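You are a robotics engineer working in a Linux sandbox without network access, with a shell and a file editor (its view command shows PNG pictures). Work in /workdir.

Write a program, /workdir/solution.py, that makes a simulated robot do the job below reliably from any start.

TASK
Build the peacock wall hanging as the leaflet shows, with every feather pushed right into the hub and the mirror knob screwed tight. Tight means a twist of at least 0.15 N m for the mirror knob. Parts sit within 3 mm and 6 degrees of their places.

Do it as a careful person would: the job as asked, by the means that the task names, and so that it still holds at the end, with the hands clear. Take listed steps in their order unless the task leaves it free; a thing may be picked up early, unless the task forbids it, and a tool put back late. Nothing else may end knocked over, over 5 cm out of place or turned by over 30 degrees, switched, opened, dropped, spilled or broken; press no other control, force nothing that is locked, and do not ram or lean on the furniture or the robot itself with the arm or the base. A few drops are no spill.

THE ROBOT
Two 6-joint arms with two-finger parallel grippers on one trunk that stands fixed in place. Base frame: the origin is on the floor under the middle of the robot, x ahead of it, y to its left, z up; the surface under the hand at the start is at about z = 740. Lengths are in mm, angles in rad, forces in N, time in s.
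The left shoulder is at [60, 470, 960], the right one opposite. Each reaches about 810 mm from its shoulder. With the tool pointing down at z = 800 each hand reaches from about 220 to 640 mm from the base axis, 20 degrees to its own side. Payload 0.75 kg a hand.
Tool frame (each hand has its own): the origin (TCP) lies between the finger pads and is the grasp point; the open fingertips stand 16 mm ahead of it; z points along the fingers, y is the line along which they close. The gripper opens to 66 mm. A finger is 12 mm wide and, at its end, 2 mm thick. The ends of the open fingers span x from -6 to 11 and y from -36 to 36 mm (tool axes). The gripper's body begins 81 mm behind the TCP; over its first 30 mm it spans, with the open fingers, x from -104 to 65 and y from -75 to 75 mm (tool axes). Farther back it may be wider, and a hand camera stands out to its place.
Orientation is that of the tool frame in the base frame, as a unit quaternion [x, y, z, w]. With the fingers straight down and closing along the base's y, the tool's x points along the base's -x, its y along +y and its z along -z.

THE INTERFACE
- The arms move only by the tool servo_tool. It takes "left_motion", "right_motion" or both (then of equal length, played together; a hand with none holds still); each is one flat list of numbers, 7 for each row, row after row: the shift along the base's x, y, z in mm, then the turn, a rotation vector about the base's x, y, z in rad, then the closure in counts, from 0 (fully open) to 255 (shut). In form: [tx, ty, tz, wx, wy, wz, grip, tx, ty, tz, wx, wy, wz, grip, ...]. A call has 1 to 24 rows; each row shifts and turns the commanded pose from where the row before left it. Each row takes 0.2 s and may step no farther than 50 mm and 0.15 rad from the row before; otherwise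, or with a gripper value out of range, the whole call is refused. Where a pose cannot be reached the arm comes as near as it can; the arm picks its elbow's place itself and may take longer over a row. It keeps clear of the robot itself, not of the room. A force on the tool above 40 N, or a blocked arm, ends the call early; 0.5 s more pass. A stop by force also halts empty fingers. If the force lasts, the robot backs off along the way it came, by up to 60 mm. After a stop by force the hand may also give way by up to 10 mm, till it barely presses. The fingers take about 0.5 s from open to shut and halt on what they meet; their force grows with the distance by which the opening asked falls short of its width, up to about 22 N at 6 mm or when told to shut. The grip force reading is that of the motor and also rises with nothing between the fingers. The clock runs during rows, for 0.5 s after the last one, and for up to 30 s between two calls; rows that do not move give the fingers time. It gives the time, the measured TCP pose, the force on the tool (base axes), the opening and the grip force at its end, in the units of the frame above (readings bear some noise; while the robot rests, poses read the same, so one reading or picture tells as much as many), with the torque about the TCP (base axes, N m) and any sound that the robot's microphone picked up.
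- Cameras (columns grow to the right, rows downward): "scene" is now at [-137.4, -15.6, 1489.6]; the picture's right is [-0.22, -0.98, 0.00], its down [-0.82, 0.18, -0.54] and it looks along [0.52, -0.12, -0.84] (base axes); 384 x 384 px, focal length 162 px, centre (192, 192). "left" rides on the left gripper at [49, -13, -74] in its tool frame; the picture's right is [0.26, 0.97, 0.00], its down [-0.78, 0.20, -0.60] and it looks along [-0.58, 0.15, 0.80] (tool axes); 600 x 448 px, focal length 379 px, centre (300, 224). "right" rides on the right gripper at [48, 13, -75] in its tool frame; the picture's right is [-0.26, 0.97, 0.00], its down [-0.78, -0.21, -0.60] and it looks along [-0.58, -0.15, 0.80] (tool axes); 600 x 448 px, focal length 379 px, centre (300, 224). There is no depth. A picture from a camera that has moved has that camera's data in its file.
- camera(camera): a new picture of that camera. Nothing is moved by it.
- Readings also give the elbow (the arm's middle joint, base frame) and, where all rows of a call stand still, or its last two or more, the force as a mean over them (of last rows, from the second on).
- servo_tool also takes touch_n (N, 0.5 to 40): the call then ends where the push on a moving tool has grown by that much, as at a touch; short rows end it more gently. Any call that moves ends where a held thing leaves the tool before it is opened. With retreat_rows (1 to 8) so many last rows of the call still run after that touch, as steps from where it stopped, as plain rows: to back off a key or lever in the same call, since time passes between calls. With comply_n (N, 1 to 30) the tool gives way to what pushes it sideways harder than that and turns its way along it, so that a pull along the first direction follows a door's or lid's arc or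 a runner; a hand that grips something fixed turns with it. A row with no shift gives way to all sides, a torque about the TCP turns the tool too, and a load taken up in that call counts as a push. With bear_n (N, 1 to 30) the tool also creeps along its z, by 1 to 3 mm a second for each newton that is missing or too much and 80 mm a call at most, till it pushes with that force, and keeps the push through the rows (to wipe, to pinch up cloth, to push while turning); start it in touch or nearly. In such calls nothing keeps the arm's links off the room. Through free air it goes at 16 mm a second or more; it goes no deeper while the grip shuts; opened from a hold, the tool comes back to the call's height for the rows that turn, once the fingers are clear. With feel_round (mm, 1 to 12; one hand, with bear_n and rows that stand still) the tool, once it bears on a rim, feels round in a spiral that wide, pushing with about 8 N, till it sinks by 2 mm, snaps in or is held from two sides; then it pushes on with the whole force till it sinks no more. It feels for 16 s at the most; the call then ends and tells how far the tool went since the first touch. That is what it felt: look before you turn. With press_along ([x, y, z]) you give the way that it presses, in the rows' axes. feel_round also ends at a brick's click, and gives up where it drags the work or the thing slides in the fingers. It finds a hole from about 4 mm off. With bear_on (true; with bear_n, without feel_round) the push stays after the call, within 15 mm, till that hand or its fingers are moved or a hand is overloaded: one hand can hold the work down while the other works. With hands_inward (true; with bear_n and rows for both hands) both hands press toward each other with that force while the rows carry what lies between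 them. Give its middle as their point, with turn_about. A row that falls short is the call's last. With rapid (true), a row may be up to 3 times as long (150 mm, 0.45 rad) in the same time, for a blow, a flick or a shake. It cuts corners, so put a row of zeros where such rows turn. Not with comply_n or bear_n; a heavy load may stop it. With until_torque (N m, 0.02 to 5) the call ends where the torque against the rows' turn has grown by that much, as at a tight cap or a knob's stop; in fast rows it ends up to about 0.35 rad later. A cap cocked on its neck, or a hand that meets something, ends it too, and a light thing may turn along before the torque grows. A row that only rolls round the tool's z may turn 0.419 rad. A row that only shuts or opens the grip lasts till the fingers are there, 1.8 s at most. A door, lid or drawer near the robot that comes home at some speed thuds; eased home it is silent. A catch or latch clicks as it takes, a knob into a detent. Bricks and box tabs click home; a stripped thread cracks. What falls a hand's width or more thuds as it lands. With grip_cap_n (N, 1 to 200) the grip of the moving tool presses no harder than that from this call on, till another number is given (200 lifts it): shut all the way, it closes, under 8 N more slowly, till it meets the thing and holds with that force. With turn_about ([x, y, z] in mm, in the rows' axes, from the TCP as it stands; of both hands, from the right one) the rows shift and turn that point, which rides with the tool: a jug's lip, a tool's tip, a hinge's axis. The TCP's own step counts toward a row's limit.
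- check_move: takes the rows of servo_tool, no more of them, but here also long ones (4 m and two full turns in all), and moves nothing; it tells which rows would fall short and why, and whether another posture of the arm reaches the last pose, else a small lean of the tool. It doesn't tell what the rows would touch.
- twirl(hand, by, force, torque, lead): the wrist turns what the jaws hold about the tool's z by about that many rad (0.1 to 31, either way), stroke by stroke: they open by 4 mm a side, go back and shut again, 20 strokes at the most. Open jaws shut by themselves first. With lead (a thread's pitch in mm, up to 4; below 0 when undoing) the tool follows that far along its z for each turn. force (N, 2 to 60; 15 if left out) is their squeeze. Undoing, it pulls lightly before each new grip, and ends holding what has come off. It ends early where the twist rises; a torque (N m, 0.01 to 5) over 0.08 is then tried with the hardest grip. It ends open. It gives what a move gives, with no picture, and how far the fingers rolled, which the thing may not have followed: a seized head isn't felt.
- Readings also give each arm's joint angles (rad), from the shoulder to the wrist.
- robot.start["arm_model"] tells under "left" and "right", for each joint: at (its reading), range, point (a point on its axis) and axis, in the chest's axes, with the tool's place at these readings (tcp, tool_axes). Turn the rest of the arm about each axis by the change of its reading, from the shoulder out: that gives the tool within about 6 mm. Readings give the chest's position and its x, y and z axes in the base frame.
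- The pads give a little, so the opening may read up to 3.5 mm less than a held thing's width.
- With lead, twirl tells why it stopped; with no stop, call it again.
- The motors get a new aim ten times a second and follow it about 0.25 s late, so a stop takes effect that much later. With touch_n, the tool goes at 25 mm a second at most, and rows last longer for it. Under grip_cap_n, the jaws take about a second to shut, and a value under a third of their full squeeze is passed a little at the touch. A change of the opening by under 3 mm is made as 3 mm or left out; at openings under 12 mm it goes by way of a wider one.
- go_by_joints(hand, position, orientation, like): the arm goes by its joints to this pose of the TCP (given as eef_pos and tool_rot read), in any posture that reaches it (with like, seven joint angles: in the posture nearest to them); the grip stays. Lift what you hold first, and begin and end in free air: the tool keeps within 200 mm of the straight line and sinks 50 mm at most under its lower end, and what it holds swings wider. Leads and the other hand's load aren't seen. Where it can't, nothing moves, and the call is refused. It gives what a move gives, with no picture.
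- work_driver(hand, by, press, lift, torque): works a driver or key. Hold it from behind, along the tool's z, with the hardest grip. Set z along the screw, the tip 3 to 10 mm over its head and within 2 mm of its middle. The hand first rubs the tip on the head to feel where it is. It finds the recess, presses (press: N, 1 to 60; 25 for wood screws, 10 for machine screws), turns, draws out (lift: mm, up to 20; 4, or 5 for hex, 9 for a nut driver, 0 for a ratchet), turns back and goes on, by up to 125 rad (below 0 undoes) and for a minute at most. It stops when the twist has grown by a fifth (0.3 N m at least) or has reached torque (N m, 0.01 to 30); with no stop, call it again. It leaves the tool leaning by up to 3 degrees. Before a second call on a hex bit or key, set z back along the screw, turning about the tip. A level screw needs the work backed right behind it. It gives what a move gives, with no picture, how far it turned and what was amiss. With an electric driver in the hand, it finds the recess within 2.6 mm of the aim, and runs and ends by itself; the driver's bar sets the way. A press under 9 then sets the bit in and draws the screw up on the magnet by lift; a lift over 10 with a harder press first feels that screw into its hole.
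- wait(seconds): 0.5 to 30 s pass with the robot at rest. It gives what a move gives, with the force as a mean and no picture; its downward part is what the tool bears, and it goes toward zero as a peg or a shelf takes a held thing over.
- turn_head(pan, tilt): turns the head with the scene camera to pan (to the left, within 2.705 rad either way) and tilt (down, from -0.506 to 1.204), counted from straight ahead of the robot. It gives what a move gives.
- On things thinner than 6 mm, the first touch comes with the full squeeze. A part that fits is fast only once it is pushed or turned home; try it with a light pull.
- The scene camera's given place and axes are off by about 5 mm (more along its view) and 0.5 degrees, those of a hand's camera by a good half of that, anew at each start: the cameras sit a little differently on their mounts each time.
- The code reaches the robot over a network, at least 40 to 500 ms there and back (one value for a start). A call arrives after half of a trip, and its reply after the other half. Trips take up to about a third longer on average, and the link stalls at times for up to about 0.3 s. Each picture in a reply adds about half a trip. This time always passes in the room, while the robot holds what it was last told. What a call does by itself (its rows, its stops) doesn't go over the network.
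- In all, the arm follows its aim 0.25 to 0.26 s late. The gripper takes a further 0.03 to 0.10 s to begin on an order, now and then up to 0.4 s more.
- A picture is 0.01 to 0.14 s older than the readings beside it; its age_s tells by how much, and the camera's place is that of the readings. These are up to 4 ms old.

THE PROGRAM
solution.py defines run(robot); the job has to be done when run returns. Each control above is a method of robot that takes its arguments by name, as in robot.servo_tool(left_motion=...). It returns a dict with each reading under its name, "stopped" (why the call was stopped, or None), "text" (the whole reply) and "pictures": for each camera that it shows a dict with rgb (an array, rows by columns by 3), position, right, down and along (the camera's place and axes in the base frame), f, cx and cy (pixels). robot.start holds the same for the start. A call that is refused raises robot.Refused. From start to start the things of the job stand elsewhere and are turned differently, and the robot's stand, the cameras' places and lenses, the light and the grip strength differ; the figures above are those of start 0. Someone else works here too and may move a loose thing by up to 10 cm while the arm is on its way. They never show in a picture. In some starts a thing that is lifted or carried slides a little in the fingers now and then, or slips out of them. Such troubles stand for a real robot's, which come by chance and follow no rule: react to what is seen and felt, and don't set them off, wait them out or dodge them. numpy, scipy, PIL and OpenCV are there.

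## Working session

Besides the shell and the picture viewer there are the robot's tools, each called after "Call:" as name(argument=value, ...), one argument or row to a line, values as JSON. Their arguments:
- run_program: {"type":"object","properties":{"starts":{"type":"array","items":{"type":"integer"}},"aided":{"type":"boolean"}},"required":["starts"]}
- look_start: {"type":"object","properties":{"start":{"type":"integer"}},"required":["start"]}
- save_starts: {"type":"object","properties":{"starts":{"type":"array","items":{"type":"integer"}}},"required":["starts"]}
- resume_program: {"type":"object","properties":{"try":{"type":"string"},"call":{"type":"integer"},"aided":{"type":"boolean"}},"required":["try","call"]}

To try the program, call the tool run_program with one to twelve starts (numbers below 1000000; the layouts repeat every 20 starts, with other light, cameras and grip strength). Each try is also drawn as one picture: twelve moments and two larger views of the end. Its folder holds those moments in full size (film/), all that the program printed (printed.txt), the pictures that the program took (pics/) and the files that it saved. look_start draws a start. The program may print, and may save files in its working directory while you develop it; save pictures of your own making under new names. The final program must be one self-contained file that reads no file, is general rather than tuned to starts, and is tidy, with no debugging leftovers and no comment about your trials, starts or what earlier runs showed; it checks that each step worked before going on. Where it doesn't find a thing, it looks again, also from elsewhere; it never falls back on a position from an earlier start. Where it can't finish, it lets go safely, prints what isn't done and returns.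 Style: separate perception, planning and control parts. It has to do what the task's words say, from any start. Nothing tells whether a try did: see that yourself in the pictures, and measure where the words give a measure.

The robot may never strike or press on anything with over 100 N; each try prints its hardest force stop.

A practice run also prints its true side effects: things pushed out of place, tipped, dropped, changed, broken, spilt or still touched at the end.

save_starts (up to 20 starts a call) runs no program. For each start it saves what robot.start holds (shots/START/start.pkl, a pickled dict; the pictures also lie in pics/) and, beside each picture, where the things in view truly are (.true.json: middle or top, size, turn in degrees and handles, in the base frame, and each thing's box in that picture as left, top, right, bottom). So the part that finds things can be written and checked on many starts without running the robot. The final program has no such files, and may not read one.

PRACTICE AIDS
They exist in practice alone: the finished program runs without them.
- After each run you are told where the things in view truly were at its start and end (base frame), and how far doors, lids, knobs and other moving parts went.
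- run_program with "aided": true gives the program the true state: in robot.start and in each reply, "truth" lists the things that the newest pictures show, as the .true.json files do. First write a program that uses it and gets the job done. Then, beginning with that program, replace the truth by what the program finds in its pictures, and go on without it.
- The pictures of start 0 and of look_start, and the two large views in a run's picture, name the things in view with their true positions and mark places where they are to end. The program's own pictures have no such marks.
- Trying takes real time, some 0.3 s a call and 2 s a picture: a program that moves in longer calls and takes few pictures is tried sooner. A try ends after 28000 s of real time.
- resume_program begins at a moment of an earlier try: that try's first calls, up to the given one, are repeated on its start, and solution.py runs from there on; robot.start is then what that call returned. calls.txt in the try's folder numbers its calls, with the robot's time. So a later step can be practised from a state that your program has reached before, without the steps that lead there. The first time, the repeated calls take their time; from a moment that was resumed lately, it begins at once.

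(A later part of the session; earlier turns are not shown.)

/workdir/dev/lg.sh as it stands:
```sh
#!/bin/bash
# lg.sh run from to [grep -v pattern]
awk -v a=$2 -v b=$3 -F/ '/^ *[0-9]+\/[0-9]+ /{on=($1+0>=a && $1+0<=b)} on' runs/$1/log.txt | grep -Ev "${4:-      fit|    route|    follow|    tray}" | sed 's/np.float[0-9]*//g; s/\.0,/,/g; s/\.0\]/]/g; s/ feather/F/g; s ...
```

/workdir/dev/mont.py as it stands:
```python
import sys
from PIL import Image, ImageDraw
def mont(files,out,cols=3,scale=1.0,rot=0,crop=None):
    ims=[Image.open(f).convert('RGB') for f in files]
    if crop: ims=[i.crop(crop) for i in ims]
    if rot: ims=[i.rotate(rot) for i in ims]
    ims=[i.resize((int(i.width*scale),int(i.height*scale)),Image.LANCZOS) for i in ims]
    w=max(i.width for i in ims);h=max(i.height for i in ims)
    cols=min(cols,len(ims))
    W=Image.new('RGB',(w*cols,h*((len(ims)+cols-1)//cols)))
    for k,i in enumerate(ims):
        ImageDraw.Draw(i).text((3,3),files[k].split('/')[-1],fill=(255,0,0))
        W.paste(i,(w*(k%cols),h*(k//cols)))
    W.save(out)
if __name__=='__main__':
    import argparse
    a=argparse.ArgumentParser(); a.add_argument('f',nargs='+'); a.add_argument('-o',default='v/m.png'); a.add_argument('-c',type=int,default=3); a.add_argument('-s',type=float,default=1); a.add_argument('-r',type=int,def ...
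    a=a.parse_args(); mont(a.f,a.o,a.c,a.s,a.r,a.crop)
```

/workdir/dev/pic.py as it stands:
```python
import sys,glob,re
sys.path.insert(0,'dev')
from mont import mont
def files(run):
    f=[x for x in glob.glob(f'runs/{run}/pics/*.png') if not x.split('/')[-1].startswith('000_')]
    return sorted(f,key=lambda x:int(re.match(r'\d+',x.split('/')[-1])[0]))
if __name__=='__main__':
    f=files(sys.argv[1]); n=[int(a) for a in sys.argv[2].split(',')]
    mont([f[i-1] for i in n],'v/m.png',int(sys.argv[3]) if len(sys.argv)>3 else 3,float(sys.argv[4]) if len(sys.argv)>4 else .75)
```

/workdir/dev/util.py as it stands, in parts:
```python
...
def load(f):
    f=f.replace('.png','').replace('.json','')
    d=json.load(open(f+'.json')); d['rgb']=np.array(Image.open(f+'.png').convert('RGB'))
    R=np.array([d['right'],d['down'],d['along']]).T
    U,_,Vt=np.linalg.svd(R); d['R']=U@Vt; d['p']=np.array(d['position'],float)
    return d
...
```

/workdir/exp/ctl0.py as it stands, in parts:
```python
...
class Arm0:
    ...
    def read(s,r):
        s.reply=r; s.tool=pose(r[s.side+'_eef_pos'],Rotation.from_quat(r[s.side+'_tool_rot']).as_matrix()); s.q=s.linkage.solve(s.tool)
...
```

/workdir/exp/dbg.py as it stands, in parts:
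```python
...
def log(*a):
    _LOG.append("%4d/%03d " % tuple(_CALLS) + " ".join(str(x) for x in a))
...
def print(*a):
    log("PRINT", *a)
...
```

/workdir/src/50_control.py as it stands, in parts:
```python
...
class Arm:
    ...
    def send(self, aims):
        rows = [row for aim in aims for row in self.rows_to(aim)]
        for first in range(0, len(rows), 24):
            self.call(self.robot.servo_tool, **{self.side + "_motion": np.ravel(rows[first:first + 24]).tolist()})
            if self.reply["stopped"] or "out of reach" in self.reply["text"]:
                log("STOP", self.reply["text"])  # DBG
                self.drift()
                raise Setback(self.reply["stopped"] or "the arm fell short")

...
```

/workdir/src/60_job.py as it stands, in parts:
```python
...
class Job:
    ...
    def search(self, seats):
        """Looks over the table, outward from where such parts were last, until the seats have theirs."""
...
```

```bash
cd /workdir && sed -i 's/log("STOP", self.reply\["text"\])  # DBG/log("STOP", self.reply["text"].split("\\n")[-1])  # DBG/' src/50_control.py && sed -i 's#| sed .s/np.float#| grep -E "^ *[0-9]+/" &#' dev/lg.sh && cat dev/kn.sh; for s in 0 2 6 15 16 18; do echo == $s; dev/kn.sh 027_start$s | cut -c1-260; done
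```

```text
#!/bin/bash
# compact knob log
grep " roll \|holding\|  knob \|peak\|truth\|PRINT S" runs/$1/log.txt | sed "s/np.float[0-9]*//g; s/'//g; s/  */ /g" | awk '$2=="roll"{printf "%s ", substr($5,2); last=$0; n=1; next} {if(n) print "\n   last:" last; n=0; print substr($0,1,150)} END{if(n) print "\n   last:" last}'
== 0
 83/028 PRINT Setback: the short feather is not where it was
 530/175 holding [396.5 19.6 763.7 | 99.3 -107.7 36.1] [-0.0 0.4 -0.4 | -0.0 0.3 -0.0] [-5.1, 7.5, 21.9]
 534/176 knob [0.1 0.2 6.4 | 0.1 0.9 -0.0] board moved [-0.2 0.0 -0.0 | 0.0 0.0 0.1]
.06 .12 .18 .12 .15 .07 .09 .18 .08 
   last: 545/176 roll 5.40 twist 0.08 [6.0, 5.8, -4.1] 24.9 [0.0 -1.6 -1.0 | -0.0 0.1 0.2]
 550/177 knob [0.0 0.2 5.5 | 0.1 0.9 -0.0] board moved [0.5 -1.4 0.0 | 0.0 0.0 -0.5]
.08 .13 .12 .14 .16 .13 .16 .10 .08 
   last: 561/177 roll 5.40 twist 0.08 [-5.2, -6.3, 0.8] 24.9 [-1.0 -1.4 -0.6 | -0.4 0.1 0.1]
 566/178 knob [-0.1 0.1 4.3 | -0.1 1.0 -0.0] board moved [-2.0 -0.9 -0.0 | 0.0 0.0 -0.8]
.12 .09 .08 .09 .10 .11 .09 .16 .10 
   last: 577/178 roll 5.40 twist 0.10 [5.5, 4.2, -2.8] 25.1 [0.1 -0.3 -0.5 | -0.1 -0.3 0.7]
 582/179 knob [-0.0 0.2 3.5 | 0.1 0.8 -0.0] board moved [-0.0 -0.3 0.0 | 0.0 0.0 -0.2]
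.12 .17 .10 .15 .16 .10 .12 .17 .14 
   last: 593/179 roll 5.40 twist 0.14 [4.3, 3.1, -5.8] 25.3 [-0.0 -0.4 -0.2 | -0.1 0.0 0.4]
 598/180 knob [-0.1 0.0 2.7 | -0.3 1.1 -0.0] board moved [-0.6 -0.1 0.0 | 0.0 0.0 -0.3]
.13 .09 .15 .08 .11 .15 .17 .07 .11 .14 .15 .14 .05 .16 .17 .12 .16 .09 .12 .18 .11 .12 .14 .15 .11 .16 .12 .18 .08 .15 .07 .16 .09 .06 .08 .16 
   last: 636/180 roll 5.40 twist 0.16 [6.1, 5.0, -3.5] 25.3 [0.1 0.2 -0.3 | 0.0 -0.0 0.4]
 641/181 knob [0.0 0.1 2.0 | -0.0 1.0 -0.0] board moved [-0.3 -0.0 0.0 | 0.0 0.0 -0.2]
.13 .09 .12 .11 .13 .09 .18 .16 .13 .16 .10 .09 .13 .08 .08 .11 .17 .16 .06 .04 .14 .09 .13 .13 .15 .12 .18 .12 .11 .11 .07 .15 .12 .08 .13 .17 
   last: 679/181 roll 5.40 twist 0.17 [5.6, 4.3, -5.6] 25.3 [-0.4 0.2 -0.3 | 0.0 -0.0 0.8]
 684/182 knob [-0.1 0.1 1.1 | 0.0 1.2 -0.0] board moved [-0.4 0.6 0.0 | 0.0 0.0 -0.3]
.10 .08 .07 .08 .09 .12 .11 .08 .09 .05 .08 .10 .09 .14 .07 .07 .13 .09 .12 .15 .07 .16 .03 .14 .11 .14 .09 .13 .15 .09 .15 .22 .29 .31 .17 
   last: 721/182 roll 5.25 twist 0.17 [5.8, 4.7, -3.0] 26.0 [-0.0 0.1 -0.1 | 0.1 -0.2 0.8]
 726/183 knob [-0.1 0.1 0.3 | -0.0 1.1 -0.0] board moved [0.6 0.3 0.0 | 0.0 0.0 -0.0]
.21 .34 .23 
   last: 731/183 roll 0.45 twist 0.23 [-4.9, -6.5, 0.8] 26.0 [-1.1 0.2 0.1 | 0.0 0.1 1.0]
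 735/184 knob [-0.2 0.1 0.1 | -0.0 1.3 -0.0] board moved [-0.2 -0.1 0.0 | 0.0 0.0 0.0]
.25 .40 .35 .15 
   last: 741/184 roll 0.60 twist 0.15 [0.1, -1.6, 4.8] 26.0 [0.5 -0.2 0.1 | 0.1 -0.2 0.9]
== 2
 480/150 PRINT Setback: stopped in row 5 (right hand): the held thing left the tool; the commanded pose is now the measured one
 492/153 PRINT Setback: stopped in row 6 (right hand): the held thing left the tool; the commanded pose is now the measured one
 547/172 holding [433.1 95.7 763.9 | 72.9 -123.4 26.5] [-0.4 0.7 -1.0 | -0.0 0.2 -0.7] [0.8, 2.7, 20.9]
 551/173 knob [-0.2 0.1 6.1 | -0.7 0.7 -0.0] board moved [0.2 -0.0 0.0 | 0.0 0.0 0.1]
.10 .11 .09 .09 .11 .10 .12 .08 .06 
   last: 562/173 roll 5.40 twist 0.06 [6.4, 9.8, -4.9] 25.7 [0.0 -0.4 -0.6 | 0.2 0.1 0.3]
 567/174 knob [-0.3 0.1 4.9 | -0.8 0.8 0.0] board moved [0.5 -0.8 -0.0 | 0.0 0.0 -0.3]
.10 .10 .10 .09 .08 .06 .11 .10 .07 
   last: 578/174 roll 5.40 twist 0.07 [7.9, 9.5, -3.6] 25.7 [0.8 -1.4 -0.6 | 0.1 0.1 -0.1]
 583/175 knob [-0.3 0.2 4.1 | -0.5 0.9 0.0] board moved [-0.4 -1.1 0.0 | 0.0 0.0 -0.2]
.06 .10 .12 .07 .08 .09 .12 .08 .10 
   last: 594/175 roll 5.40 twist 0.10 [3.6, 5.3, -8.4] 26.1 [0.4 -1.3 -1.0 | 0.1 -0.2 0.0]
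 599/176 knob [-0.3 0.1 3.4 | -0.8 0.8 -0.0] board moved [0.3 -0.8 -0.0 | 0.0 0.0 -0.2]
.09 .14 .10 .13 .12 .06 .08 .09 .07 
   last: 610/176 roll 5.40 twist 0.07 [6.8, 7.9, -5.6] 25.7 [0.2 -0.2 -1.0 | -0.1 0.1 0.2]
 615/177 knob [-0.1 0.3 2.8 | -0.2 0.7 -0.0] board moved [-0.1 -0.1 0.0 | 0.0 0.0 -0.1]
.05 .13 .12 .09 .10 .13 .11 .05 .09 
   last: 626/177 roll 5.40 twist 0.09 [6.5, 10.1, -4.7] 25.1 [-0.4 -0.1 -0.7 | 0.0 -0.1 -0.1]
 631/178 knob [-0.4 0.1 1.6 | -0.7 0.9 0.0] board moved [-0.0 -0.3 -0.0 | 0.0 0.0 0.1]
.12 .07 .07 .07 .08 .11 .12 .13 .14 .11 .10 .11 .11 .12 .08 .11 .10 .10 .08 .09 .15 .10 .11 .10 .13 .09 .11 .11 .10 .02 .13 .13 .05 .08 .10 .03 
   last: 669/178 roll 5.40 twist 0.03 [-5.8, -7.9, 0.4] 24.8 [-0.1 -0.9 -0.7 | -0.2 0.1 -0.1]
 674/179 knob [-0.4 0.1 0.6 | -0.5 0.8 0.0] board moved [-0.5 -0.4 -0.0 | 0.0 0.0 -0.3]
.05 .05 .06 .11 .05 .08 .10 .09 .06 .16 .10 .08 .11 .07 .06 .08 .07 .06 .08 .13 .08 .08 .11 .13 .11 .08 .08 .07 .04 .10 .11 .09 .12 .12 .20 .27 
   last: 712/179 roll 5.40 twist 0.27 [6.4, 8.5, -4.9] 25.1 [-0.4 0.1 -0.3 | -0.2 -0.2 0.4]
 717/180 knob [-0.3 0.1 0.2 | -0.6 0.9 -0.0] board moved [0.1 0.0 0.0 | 0.0 0.0 -0.1]
.27 .22 .09 
   last: 722/180 roll 0.45 twist 0.09 [-4.7, -6.4, 1.2] 25.7 [-0.0 0.2 -0.3 | -0.1 0.1 -0.0]
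 726/181 knob [-0.3 0.2 0.0 | -0.3 0.8 -0.0] board moved [-0.4 -0.1 -0.0 | 0.0 0.0 0.1]
.32 .26 .14 
   last: 731/181 roll 0.45 twist 0.14 [-4.3, -5.2, 1.4] 25.7 [-0.1 0.1 -0.6 | -0.1 -0.2 0.1]
 735/182 knob [-0.3 0.2 0.1 | -0.4 0.9 -0.0] board moved [0.0 0.6 0.0 | 0.0 0.0 -0.1]
.33 .27 .10 
   last: 740/182 roll 0.45 twist 0.10 [-1.1, -3.0, 2.9] 25.7 [0.2 0.0 -0.1 | -0.1 0.1 0.2]
== 6
 522/158 PRINT Setback: the board does not show
 567/170 holding [391.0 25.9 764.1 | -103.6 -104.5 -37.7] [0.2 1.7 0.8 | 0.2 -0.1 0.5] [-5.3, -8.8, 22.6]
 571/171 knob [0.2 -0.0 5.2 | -0.8 -0.4 -0.0] board moved [-1.4 1.1 -0.0 | 0.0 0.0 0.7]
.11 .14 .09 .18 .04 .05 .09 .09 .15 
   last: 582/171 roll 5.40 twist 0.15 [-4.7, 4.8, -0.8] 24.7 [-1.1 0.4 -0.1 | 0.0 0.8 -0.3]
 587/172 knob [0.2 -0.3 4.4 | -0.8 -0.1 -0.0] board moved [0.1 0.9 -0.0 | 0.0 0.0 0.3]
.13 .12 .10 .03 .08 .07 .09 .09 .14 
   last: 598/172 roll 5.40 twist 0.14 [-1.6, 2.5, -8.1] 24.7 [-1.0 0.2 0.2 | -0.0 0.6 0.1]
 603/173 knob [0.4 -0.3 3.2 | -0.5 -0.2 -0.0] board moved [-2.6 1.2 0.0 | 0.0 0.0 1.4]
.17 .09 .17 .09 .06 .09 .08 .10 .13 
   last: 614/173 roll 5.40 twist 0.13 [-1.4, 1.5, -7.4] 25.0 [-0.5 -0.0 0.7 | -0.1 0.6 -0.2]
 619/174 knob [0.3 -0.3 3.0 | -0.9 -0.3 -0.0] board moved [-2.2 0.3 0.0 | 0.0 0.0 1.0]
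.18 .12 .06 .10 .10 .08 .06 .08 .15 
   last: 630/174 roll 5.40 twist 0.15 [3.2, -1.9, -7.4] 25.0 [-1.5 -0.1 -0.1 | -0.1 0.5 0.0]
 635/175 knob [0.4 -0.3 1.3 | -0.1 0.0 0.0] board moved [-1.2 0.3 0.0 | 0.0 0.0 0.5]
.15 .15 .15 .13 .08 .15 .18 .14 .13 .15 .14 .17 .13 .17 .18 .13 .11 .05 .08 .10 .08 .09 .19 .08 .07 .14 .07 .12 .09 .06 .15 .14 .06 .15 .15 .12 
   last: 673/175 roll 5.40 twist 0.12 [-2.8, 2.4, -8.0] 25.0 [-1.5 -0.3 0.7 | -0.0 0.6 -0.1]
 678/176 knob [0.3 -0.2 1.5 | -0.5 -0.2 0.0] board moved [-2.3 0.1 -0.0 | 0.0 0.0 0.8]
.09 .13 .16 .15 .19 .19 .14 .12 .16 .13 .13 .13 .09 .12 .10 .08 .05 .19 .07 .10 .06 .07 .13 .07 .17 .15 .11 .14 .11 .08 .06 .10 .15 .06 .16 .17 
   last: 716/176 roll 5.40 twist 0.17 [-1.4, 1.0, -6.5] 25.0 [-1.7 -0.6 0.8 | 0.1 0.4 0.1]
 721/177 knob [0.3 -0.4 0.6 | -0.8 -0.4 0.0] board moved [-3.1 -0.2 0.0 | 0.0 0.0 1.1]
.15 .11 .16 .15 .12 .16 .15 .19 .16 .13 .13 .14 .07 .12 .13 .07 .07 .06 .05 .08 .07 .16 .15 .07 .10 .08 .06 .10 .14 .12 .13 .11 .11 .13 .10 .17 
   last: 759/177 roll 5.40 twist 0.17 [-2.8, 2.2, -7.0] 25.0 [-1.9 -0.9 1.1 | -0.0 0.7 -0.2]
 764/178 knob [0.2 -0.3 -0.1 | -0.5 0.1 0.0] board moved [-3.1 0.3 0.0 | 0.0 0.0 1.4]
.16 .09 .12 .12 .14 .18 .19 .19 .19 .34 .30 .23 
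   last: 778/178 roll 1.80 twist 0.23 [-1.1, 1.1, 3.0] 25.9 [1.4 0.8 -0.0 | 0.4 -0.7 0.7]
 782/179 knob [0.1 -0.2 -0.3 | -0.4 0.3 0.0] board moved [-0.4 -0.1 -0.0 | 0.0 0.0 0.1]
.24 .16 .04 .21 .35 .28 .15 
   last: 791/179 roll 1.05 twist 0.15 [6.4, -0.1, -3.9] 24.5 [4.8 5.4 0.2 | 1.2 -0.8 0.8]
 794/179 PRINT Setback: stopped in row 1 (left hand): the held thing left the tool; the commanded pose is now the measured one
== 15
 392/125 PRINT Setback: the left wing is not where it was
 446/145 PRINT Setback: the board does not show
 515/170 holding [340.2 175.7 763.5 | 71.9 -123.9 26.2] [3.1 2.6 0.4 | -0.0 -0.6 -0.2] [-8.9, 11.0, 27.9]
 519/171 knob [-0.1 -0.5 5.3 | -0.1 -0.5 -0.0] board moved [0.4 -0.6 -0.0 | 0.0 0.0 0.1]
.10 .09 .08 .06 .07 .06 .09 .05 .10 
   last: 530/171 roll 5.40 twist 0.10 [4.3, 9.6, -5.9] 25.6 [0.9 -1.1 -0.6 | -0.2 0.0 0.3]
 535/172 knob [0.0 -0.5 4.1 | 0.2 -0.5 -0.0] board moved [1.0 -2.0 -0.0 | 0.0 0.0 -0.3]
.09 .08 .09 .08 .10 .10 .10 .12 .06 
   last: 546/172 roll 5.40 twist 0.06 [3.4, 7.0, -4.9] 24.6 [1.1 -0.8 -0.6 | -0.3 0.1 -0.0]
 551/173 knob [-0.1 -0.4 3.6 | -0.4 -0.3 -0.0] board moved [-0.4 -1.5 0.0 | 0.0 0.0 -0.6]
.06 .07 .06 .13 .09 .12 .06 .09 .12 
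   last: 562/173 roll 5.40 twist 0.12 [5.8, 13.2, -3.1] 24.6 [1.6 -1.3 -0.8 | -0.3 0.0 -0.3]
 567/174 knob [0.0 -0.5 2.3 | -0.1 -0.5 -0.0] board moved [1.2 -1.5 -0.0 | 0.0 0.0 0.4]
.08 .09 .11 .09 .11 .08 .09 .08 .07 .11 .11 .13 .10 .12 .07 .09 .09 .12 .06 .09 .13 .13 .11 .11 .13 .16 .12 .13 .11 .13 .10 .11 .12 .07 .07 .12 
   last: 605/174 roll 5.40 twist 0.12 [0.2, -1.8, -6.7] 24.6 [0.3 -0.9 -0.2 | -0.3 0.1 0.1]
 610/175 knob [-0.1 -0.5 1.9 | 0.0 -0.4 -0.0] board moved [0.5 -1.4 0.0 | 0.0 0.0 -0.4]
.10 .10 .08 .05 .11 .07 .05 .10 .12 .11 .08 .13 .10 .08 .11 .08 .12 .08 .08 .13 .10 .09 .15 .11 .04 .08 .07 .08 .08 .14 .07 .10 .10 .08 .13 .10 
   last: 648/175 roll 5.40 twist 0.10 [3.2, 7.2, -5.2] 24.6 [0.3 -0.4 -0.1 | -0.2 0.1 -0.4]
 653/176 knob [-0.0 -0.5 1.0 | -0.3 -0.4 -0.0] board moved [-0.3 -0.5 -0.0 | 0.0 0.0 0.1]
.09 .14 .07 .11 .08 .11 .06 .05 .09 .11 .11 .11 .09 .16 .11 .08 .10 .06 .13 .12 .09 .13 .12 .07 .07 .09 .08 .04 .09 .06 .07 .13 .08 .07 .06 .14 
   last: 691/176 roll 5.40 twist 0.14 [5.5, 12.3, -4.0] 25.0 [0.4 -0.5 -0.5 | -0.3 -0.0 -0.1]
 696/177 knob [0.1 -0.5 0.2 | -0.2 -0.6 -0.0] board moved [-0.2 -0.3 0.0 | 0.0 0.0 0.0]
.09 .11 .11 .11 .06 .07 .11 .08 .07 .10 .08 .09 .09 .07 .10 .14 .09 .06 .07 .07 .08 .10 .12 .09 .08 .09 .11 .09 .05 .09 .09 .11 .15 .26 .40 
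   last: 733/177 roll 5.25 twist 0.40 [0.4, -0.2, -7.7] 25.0 [-0.1 -0.5 0.0 | -0.3 -0.1 0.3]
== 16
 637/196 holding [393.4 -28.3 764.2 | -102.2 -105.5 -37.2] [-0.5 -3.1 -0.6 | -0.7 0.1 0.1] [-5.5, -8.9, 24.7]
 641/197 knob [0.1 -0.4 5.4 | -0.1 -0.4 -0.0] board moved [0.6 0.1 -0.0 | 0.0 0.0 -0.1]
.14 .15 .05 .13 .14 .05 .13 .11 .12 
   last: 652/197 roll 5.40 twist 0.12 [6.7, -6.0, -4.8] 25.8 [0.9 0.5 -0.3 | 0.0 -0.2 0.6]
 657/198 knob [-0.1 -0.4 4.6 | -0.4 -0.4 -0.0] board moved [0.5 1.1 -0.0 | 0.0 0.0 0.2]
.08 .15 .10 .14 .16 .15 .14 .13 .10 
   last: 668/198 roll 5.40 twist 0.10 [4.0, -4.7, -6.3] 24.9 [0.1 0.2 -0.5 | 0.1 -0.1 0.2]
 673/199 knob [-0.1 -0.4 3.9 | -0.4 -0.6 -0.0] board moved [-0.4 0.5 -0.0 | 0.0 0.0 0.3]
.06 .08 .11 .14 .15 .06 .12 .15 .05 
   last: 684/199 roll 5.40 twist 0.05 [3.6, -5.0, -6.4] 24.6 [0.2 0.4 -0.5 | 0.0 -0.1 0.2]
 689/200 knob [-0.1 -0.4 2.8 | -0.3 -0.5 -0.0] board moved [0.4 0.9 -0.0 | 0.0 0.0 0.3]
.12 .15 .16 .14 .14 .13 .08 .11 .10 
   last: 700/200 roll 5.40 twist 0.10 [5.1, -7.1, -4.4] 24.9 [-0.7 -0.1 -0.7 | -0.1 0.0 -0.2]
 705/201 knob [-0.2 -0.4 2.0 | -0.2 -0.3 -0.0] board moved [0.1 -0.6 -0.0 | 0.0 0.0 -0.2]
.08 .13 .12 .10 .12 .12 .11 .12 .13 .19 .11 .10 .21 .09 .09 .14 .11 .15 .18 .11 .11 .17 .12 .13 .14 .12 .10 .08 .16 .10 .09 .06 .11 .11 .07 .07 
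   last: 743/201 roll 5.40 twist 0.07 [4.6, -4.9, -5.5] 24.9 [-0.3 -0.3 -0.2 | -0.0 0.0 0.1]
 748/202 knob [-0.1 -0.3 1.4 | -0.2 -0.6 -0.0] board moved [-0.4 0.7 0.0 | 0.0 0.0 0.3]
.06 .12 .17 .15 .15 .09 .07 .14 .15 .06 .11 .14 .17 .15 .14 .10 .15 .14 .17 .16 .09 .14 .17 .11 .15 .20 .15 .09 .10 .07 .13 .09 .09 .12 .08 .11 
   last: 786/202 roll 5.40 twist 0.11 [-6.1, 5.1, 2.2] 24.9 [0.3 0.4 -0.4 | -0.1 -0.1 0.1]
 791/203 knob [-0.2 -0.3 0.7 | -0.1 -0.1 0.0] board moved [0.5 -0.4 0.0 | 0.0 0.0 0.0]
.07 .09 .12 .15 .10 .09 .11 .11 .11 .13 .12 .18 .09 .15 .15 .15 .17 .17 .15 .08 .13 .14 .12 .17 .10 .11 .14 .14 .09 .04 .19 .11 .18 .25 .39 .46 
   last: 829/203 roll 5.40 twist 0.46 [-3.2, 4.8, 0.9] 25.8 [0.6 0.5 -0.4 | -0.0 -0.1 0.5]
== 18
 272/088 PRINT Setback: the long feather is not where it was
 453/151 holding [367.2 138.6 764.1 | 67.8 -125.7 24.7] [0.3 1.1 0.7 | -0.2 -0.2 -0.5] [-8.4, 9.4, 26.1]
 457/152 knob [0.3 -0.3 5.4 | -0.2 -0.3 -0.0] board moved [0.7 -0.2 -0.0 | 0.0 0.0 -0.1]
.08 .06 .09 .11 .11 .07 .14 .08 .07 
   last: 468/152 roll 5.40 twist 0.07 [4.9, 9.2, -5.7] 25.9 [0.6 -0.8 -0.7 | -0.2 0.1 -0.2]
 473/153 knob [0.3 -0.3 4.6 | -0.3 -0.4 -0.0] board moved [0.4 -1.3 0.0 | 0.0 0.0 -0.2]
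.10 .04 .06 .12 .11 .14 .07 .10 .10 
   last: 484/153 roll 5.40 twist 0.10 [6.8, 10.2, -4.6] 24.8 [0.4 -0.8 -1.1 | -0.3 0.1 0.3]
 489/154 knob [0.3 -0.3 3.8 | -0.2 -0.5 -0.0] board moved [0.9 -1.1 0.0 | 0.0 0.0 -0.3]
.11 .08 .11 .12 .13 .12 .09 .07 .06 
   last: 500/154 roll 5.40 twist 0.06 [4.7, 10.7, -4.0] 24.8 [-0.0 0.0 -0.8 | -0.3 0.2 0.4]
 505/155 knob [0.2 -0.1 3.3 | -0.1 -0.0 0.0] board moved [0.0 -0.6 0.0 | 0.0 0.0 -0.1]
.07 .10 .13 .13 .11 .10 .09 .08 .08 
   last: 516/155 roll 5.40 twist 0.08 [4.9, 10.4, -5.1] 25.0 [0.7 -0.7 -0.9 | -0.5 0.1 0.3]
 521/156 knob [0.3 -0.3 2.1 | -0.1 -0.5 -0.0] board moved [0.1 -0.8 -0.0 | 0.0 0.0 -0.1]
.05 .07 .07 .09 .07 .10 .11 .14 .03 .11 .11 .13 .09 .09 .13 .11 .10 .06 .07 .08 .08 .06 .08 .10 .09 .08 .10 .08 .06 .09 .08 .06 .09 .10 .09 .07 
   last: 559/156 roll 5.40 twist 0.07 [6.3, 10.5, -3.1] 25.0 [0.6 -0.6 -0.4 | -0.1 0.1 -0.1]
 564/157 knob [0.3 -0.4 1.1 | -0.5 -0.3 -0.0] board moved [0.3 -0.7 -0.0 | 0.0 0.0 -0.1]
.12 .05 .12 .10 .09 .08 .13 .08 .10 .10 .10 .12 .07 .10 .07 .10 .10 .10 .12 .06 .10 .07 .07 .10 .09 .08 .09 .13 .13 .12 .08 .13 .12 .07 .08 .07 
   last: 602/157 roll 5.40 twist 0.07 [-1.0, -4.6, -8.3] 25.0 [0.9 -0.2 0.8 | -0.1 -0.0 -0.2]
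 607/158 knob [0.2 -0.3 0.6 | -0.2 -0.0 -0.0] board moved [0.4 -0.7 -0.0 | 0.0 0.0 0.0]
.11 .09 .10 .11 .05 .09 .12 .09 .14 .11 .11 .11 .14 .12 .16 .11 .09 .10 .10 .09 .10 .10 .09 .09 .12 .10 .11 .07 .11 .16 .10 .14 .20 .27 .32 .27 
   last: 645/158 roll 5.40 twist 0.27 [-2.0, -8.4, 1.1] 25.9 [2.0 -0.8 0.2 | -0.2 -0.1 0.2]
 650/159 knob [0.5 -0.4 -0.5 | -0.2 -0.6 -0.0] board moved [0.2 -1.3 0.0 | 0.0 0.0 0.4]
.11 .04 .33 .32 .30 
   last: 657/159 roll 0.75 twist 0.30 [-5.1, -8.5, 0.9] 25.9 [-5.1 0.5 -0.2 | -0.1 0.1 0.9]
```

```bash
cd /workdir && cat > dev/kt.py <<'EOF'
import pickle,sys,re
for run in sys.argv[1:]:
    T,S=pickle.load(open(f'runs/{run}/truth.pkl','rb'))
    L=open(f'runs/{run}/log.txt').read().split('\n')
    pics=[int(l.split('/')[1][:3]) for l in L if re.search(r'\d   knob ',l)]
    if not pics: continue
    out=[];last=None
    for n in range(pics[0],pics[-1]+3):
        t=T.get(n,[]); k=[x for x in t if 'knob' in x['name']]; b=[x for x in t if 'board' in x['name']]
        if not k or not b: continue
        y=k[0]['yaw']-b[0]['yaw']
        r=[(float(l.split()[2]),float(l.split()[4])) for l in L if ' roll ' in l and int(l.split('/')[1][:3])==n-1]
        if last is not None: out.append('%.0f(%.0f,%.2f,z%.1f)'%((last-y+20)%360-20,r[-1][0]*57.3 if r else 0,max([x[1] for x in r] or [0]),k[0]['centre'][2]-790))
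        last=y
    print(run,' '.join(out))
EOF
python3 dev/kt.py 027_start{0,2,6,15,16,18}; python3 dev/pic.py 027_start2 181,182 2 1
```

```text
027_start0 309(309,0.18,z7.0) 311(309,0.16,z6.0) 312(309,0.16,z5.0) 311(309,0.17,z4.0) 316(309,0.18,z3.0) 314(309,0.18,z2.0) 288(301,0.31,z2.0) 2(26,0.34,z2.0) 0(34,0.40,z2.0) 0(0,0.00,z2.0)
027_start2 310(309,0.12,z7.0) 312(309,0.11,z6.0) 308(309,0.12,z5.0) 306(309,0.14,z4.0) 305(309,0.13,z3.0) 310(309,0.15,z2.0) 311(309,0.27,z2.0) 5(26,0.27,z2.0) 1(26,0.32,z2.0) 0(26,0.33,z2.0) 0(0,0.00,z2.0)
027_start6 300(309,0.18,z7.0) 312(309,0.14,z6.0) 314(309,0.17,z5.0) 315(309,0.18,z4.0) 318(309,0.19,z4.0) 316(309,0.19,z3.0) 316(309,0.19,z2.0) 90(103,0.34,z2.0) 1(60,0.35,z2.0) 0(0,0.00,z2.0)
027_start15 304(309,0.10,z7.0) 303(309,0.12,z6.0) 313(309,0.13,z5.0) 315(309,0.16,z4.0) 314(309,0.15,z3.0) 314(309,0.16,z2.0) 303(301,0.40,z2.0) 0(0,0.00,z2.0)
027_start16 306(309,0.15,z7.0) 304(309,0.16,z6.0) 310(309,0.15,z5.0) 312(309,0.16,z4.0) 314(309,0.21,z3.0) 315(309,0.20,z2.0) 306(309,0.46,z2.0) 0(0,0.00,z2.0)
027_start18 306(309,0.14,z7.0) 299(309,0.14,z6.0) 311(309,0.13,z5.0) 311(309,0.13,z4.0) 315(309,0.14,z3.0) 315(309,0.13,z2.0) 304(309,0.32,z2.0) 2(43,0.33,z2.0) 0(0,0.00,z2.0)
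```

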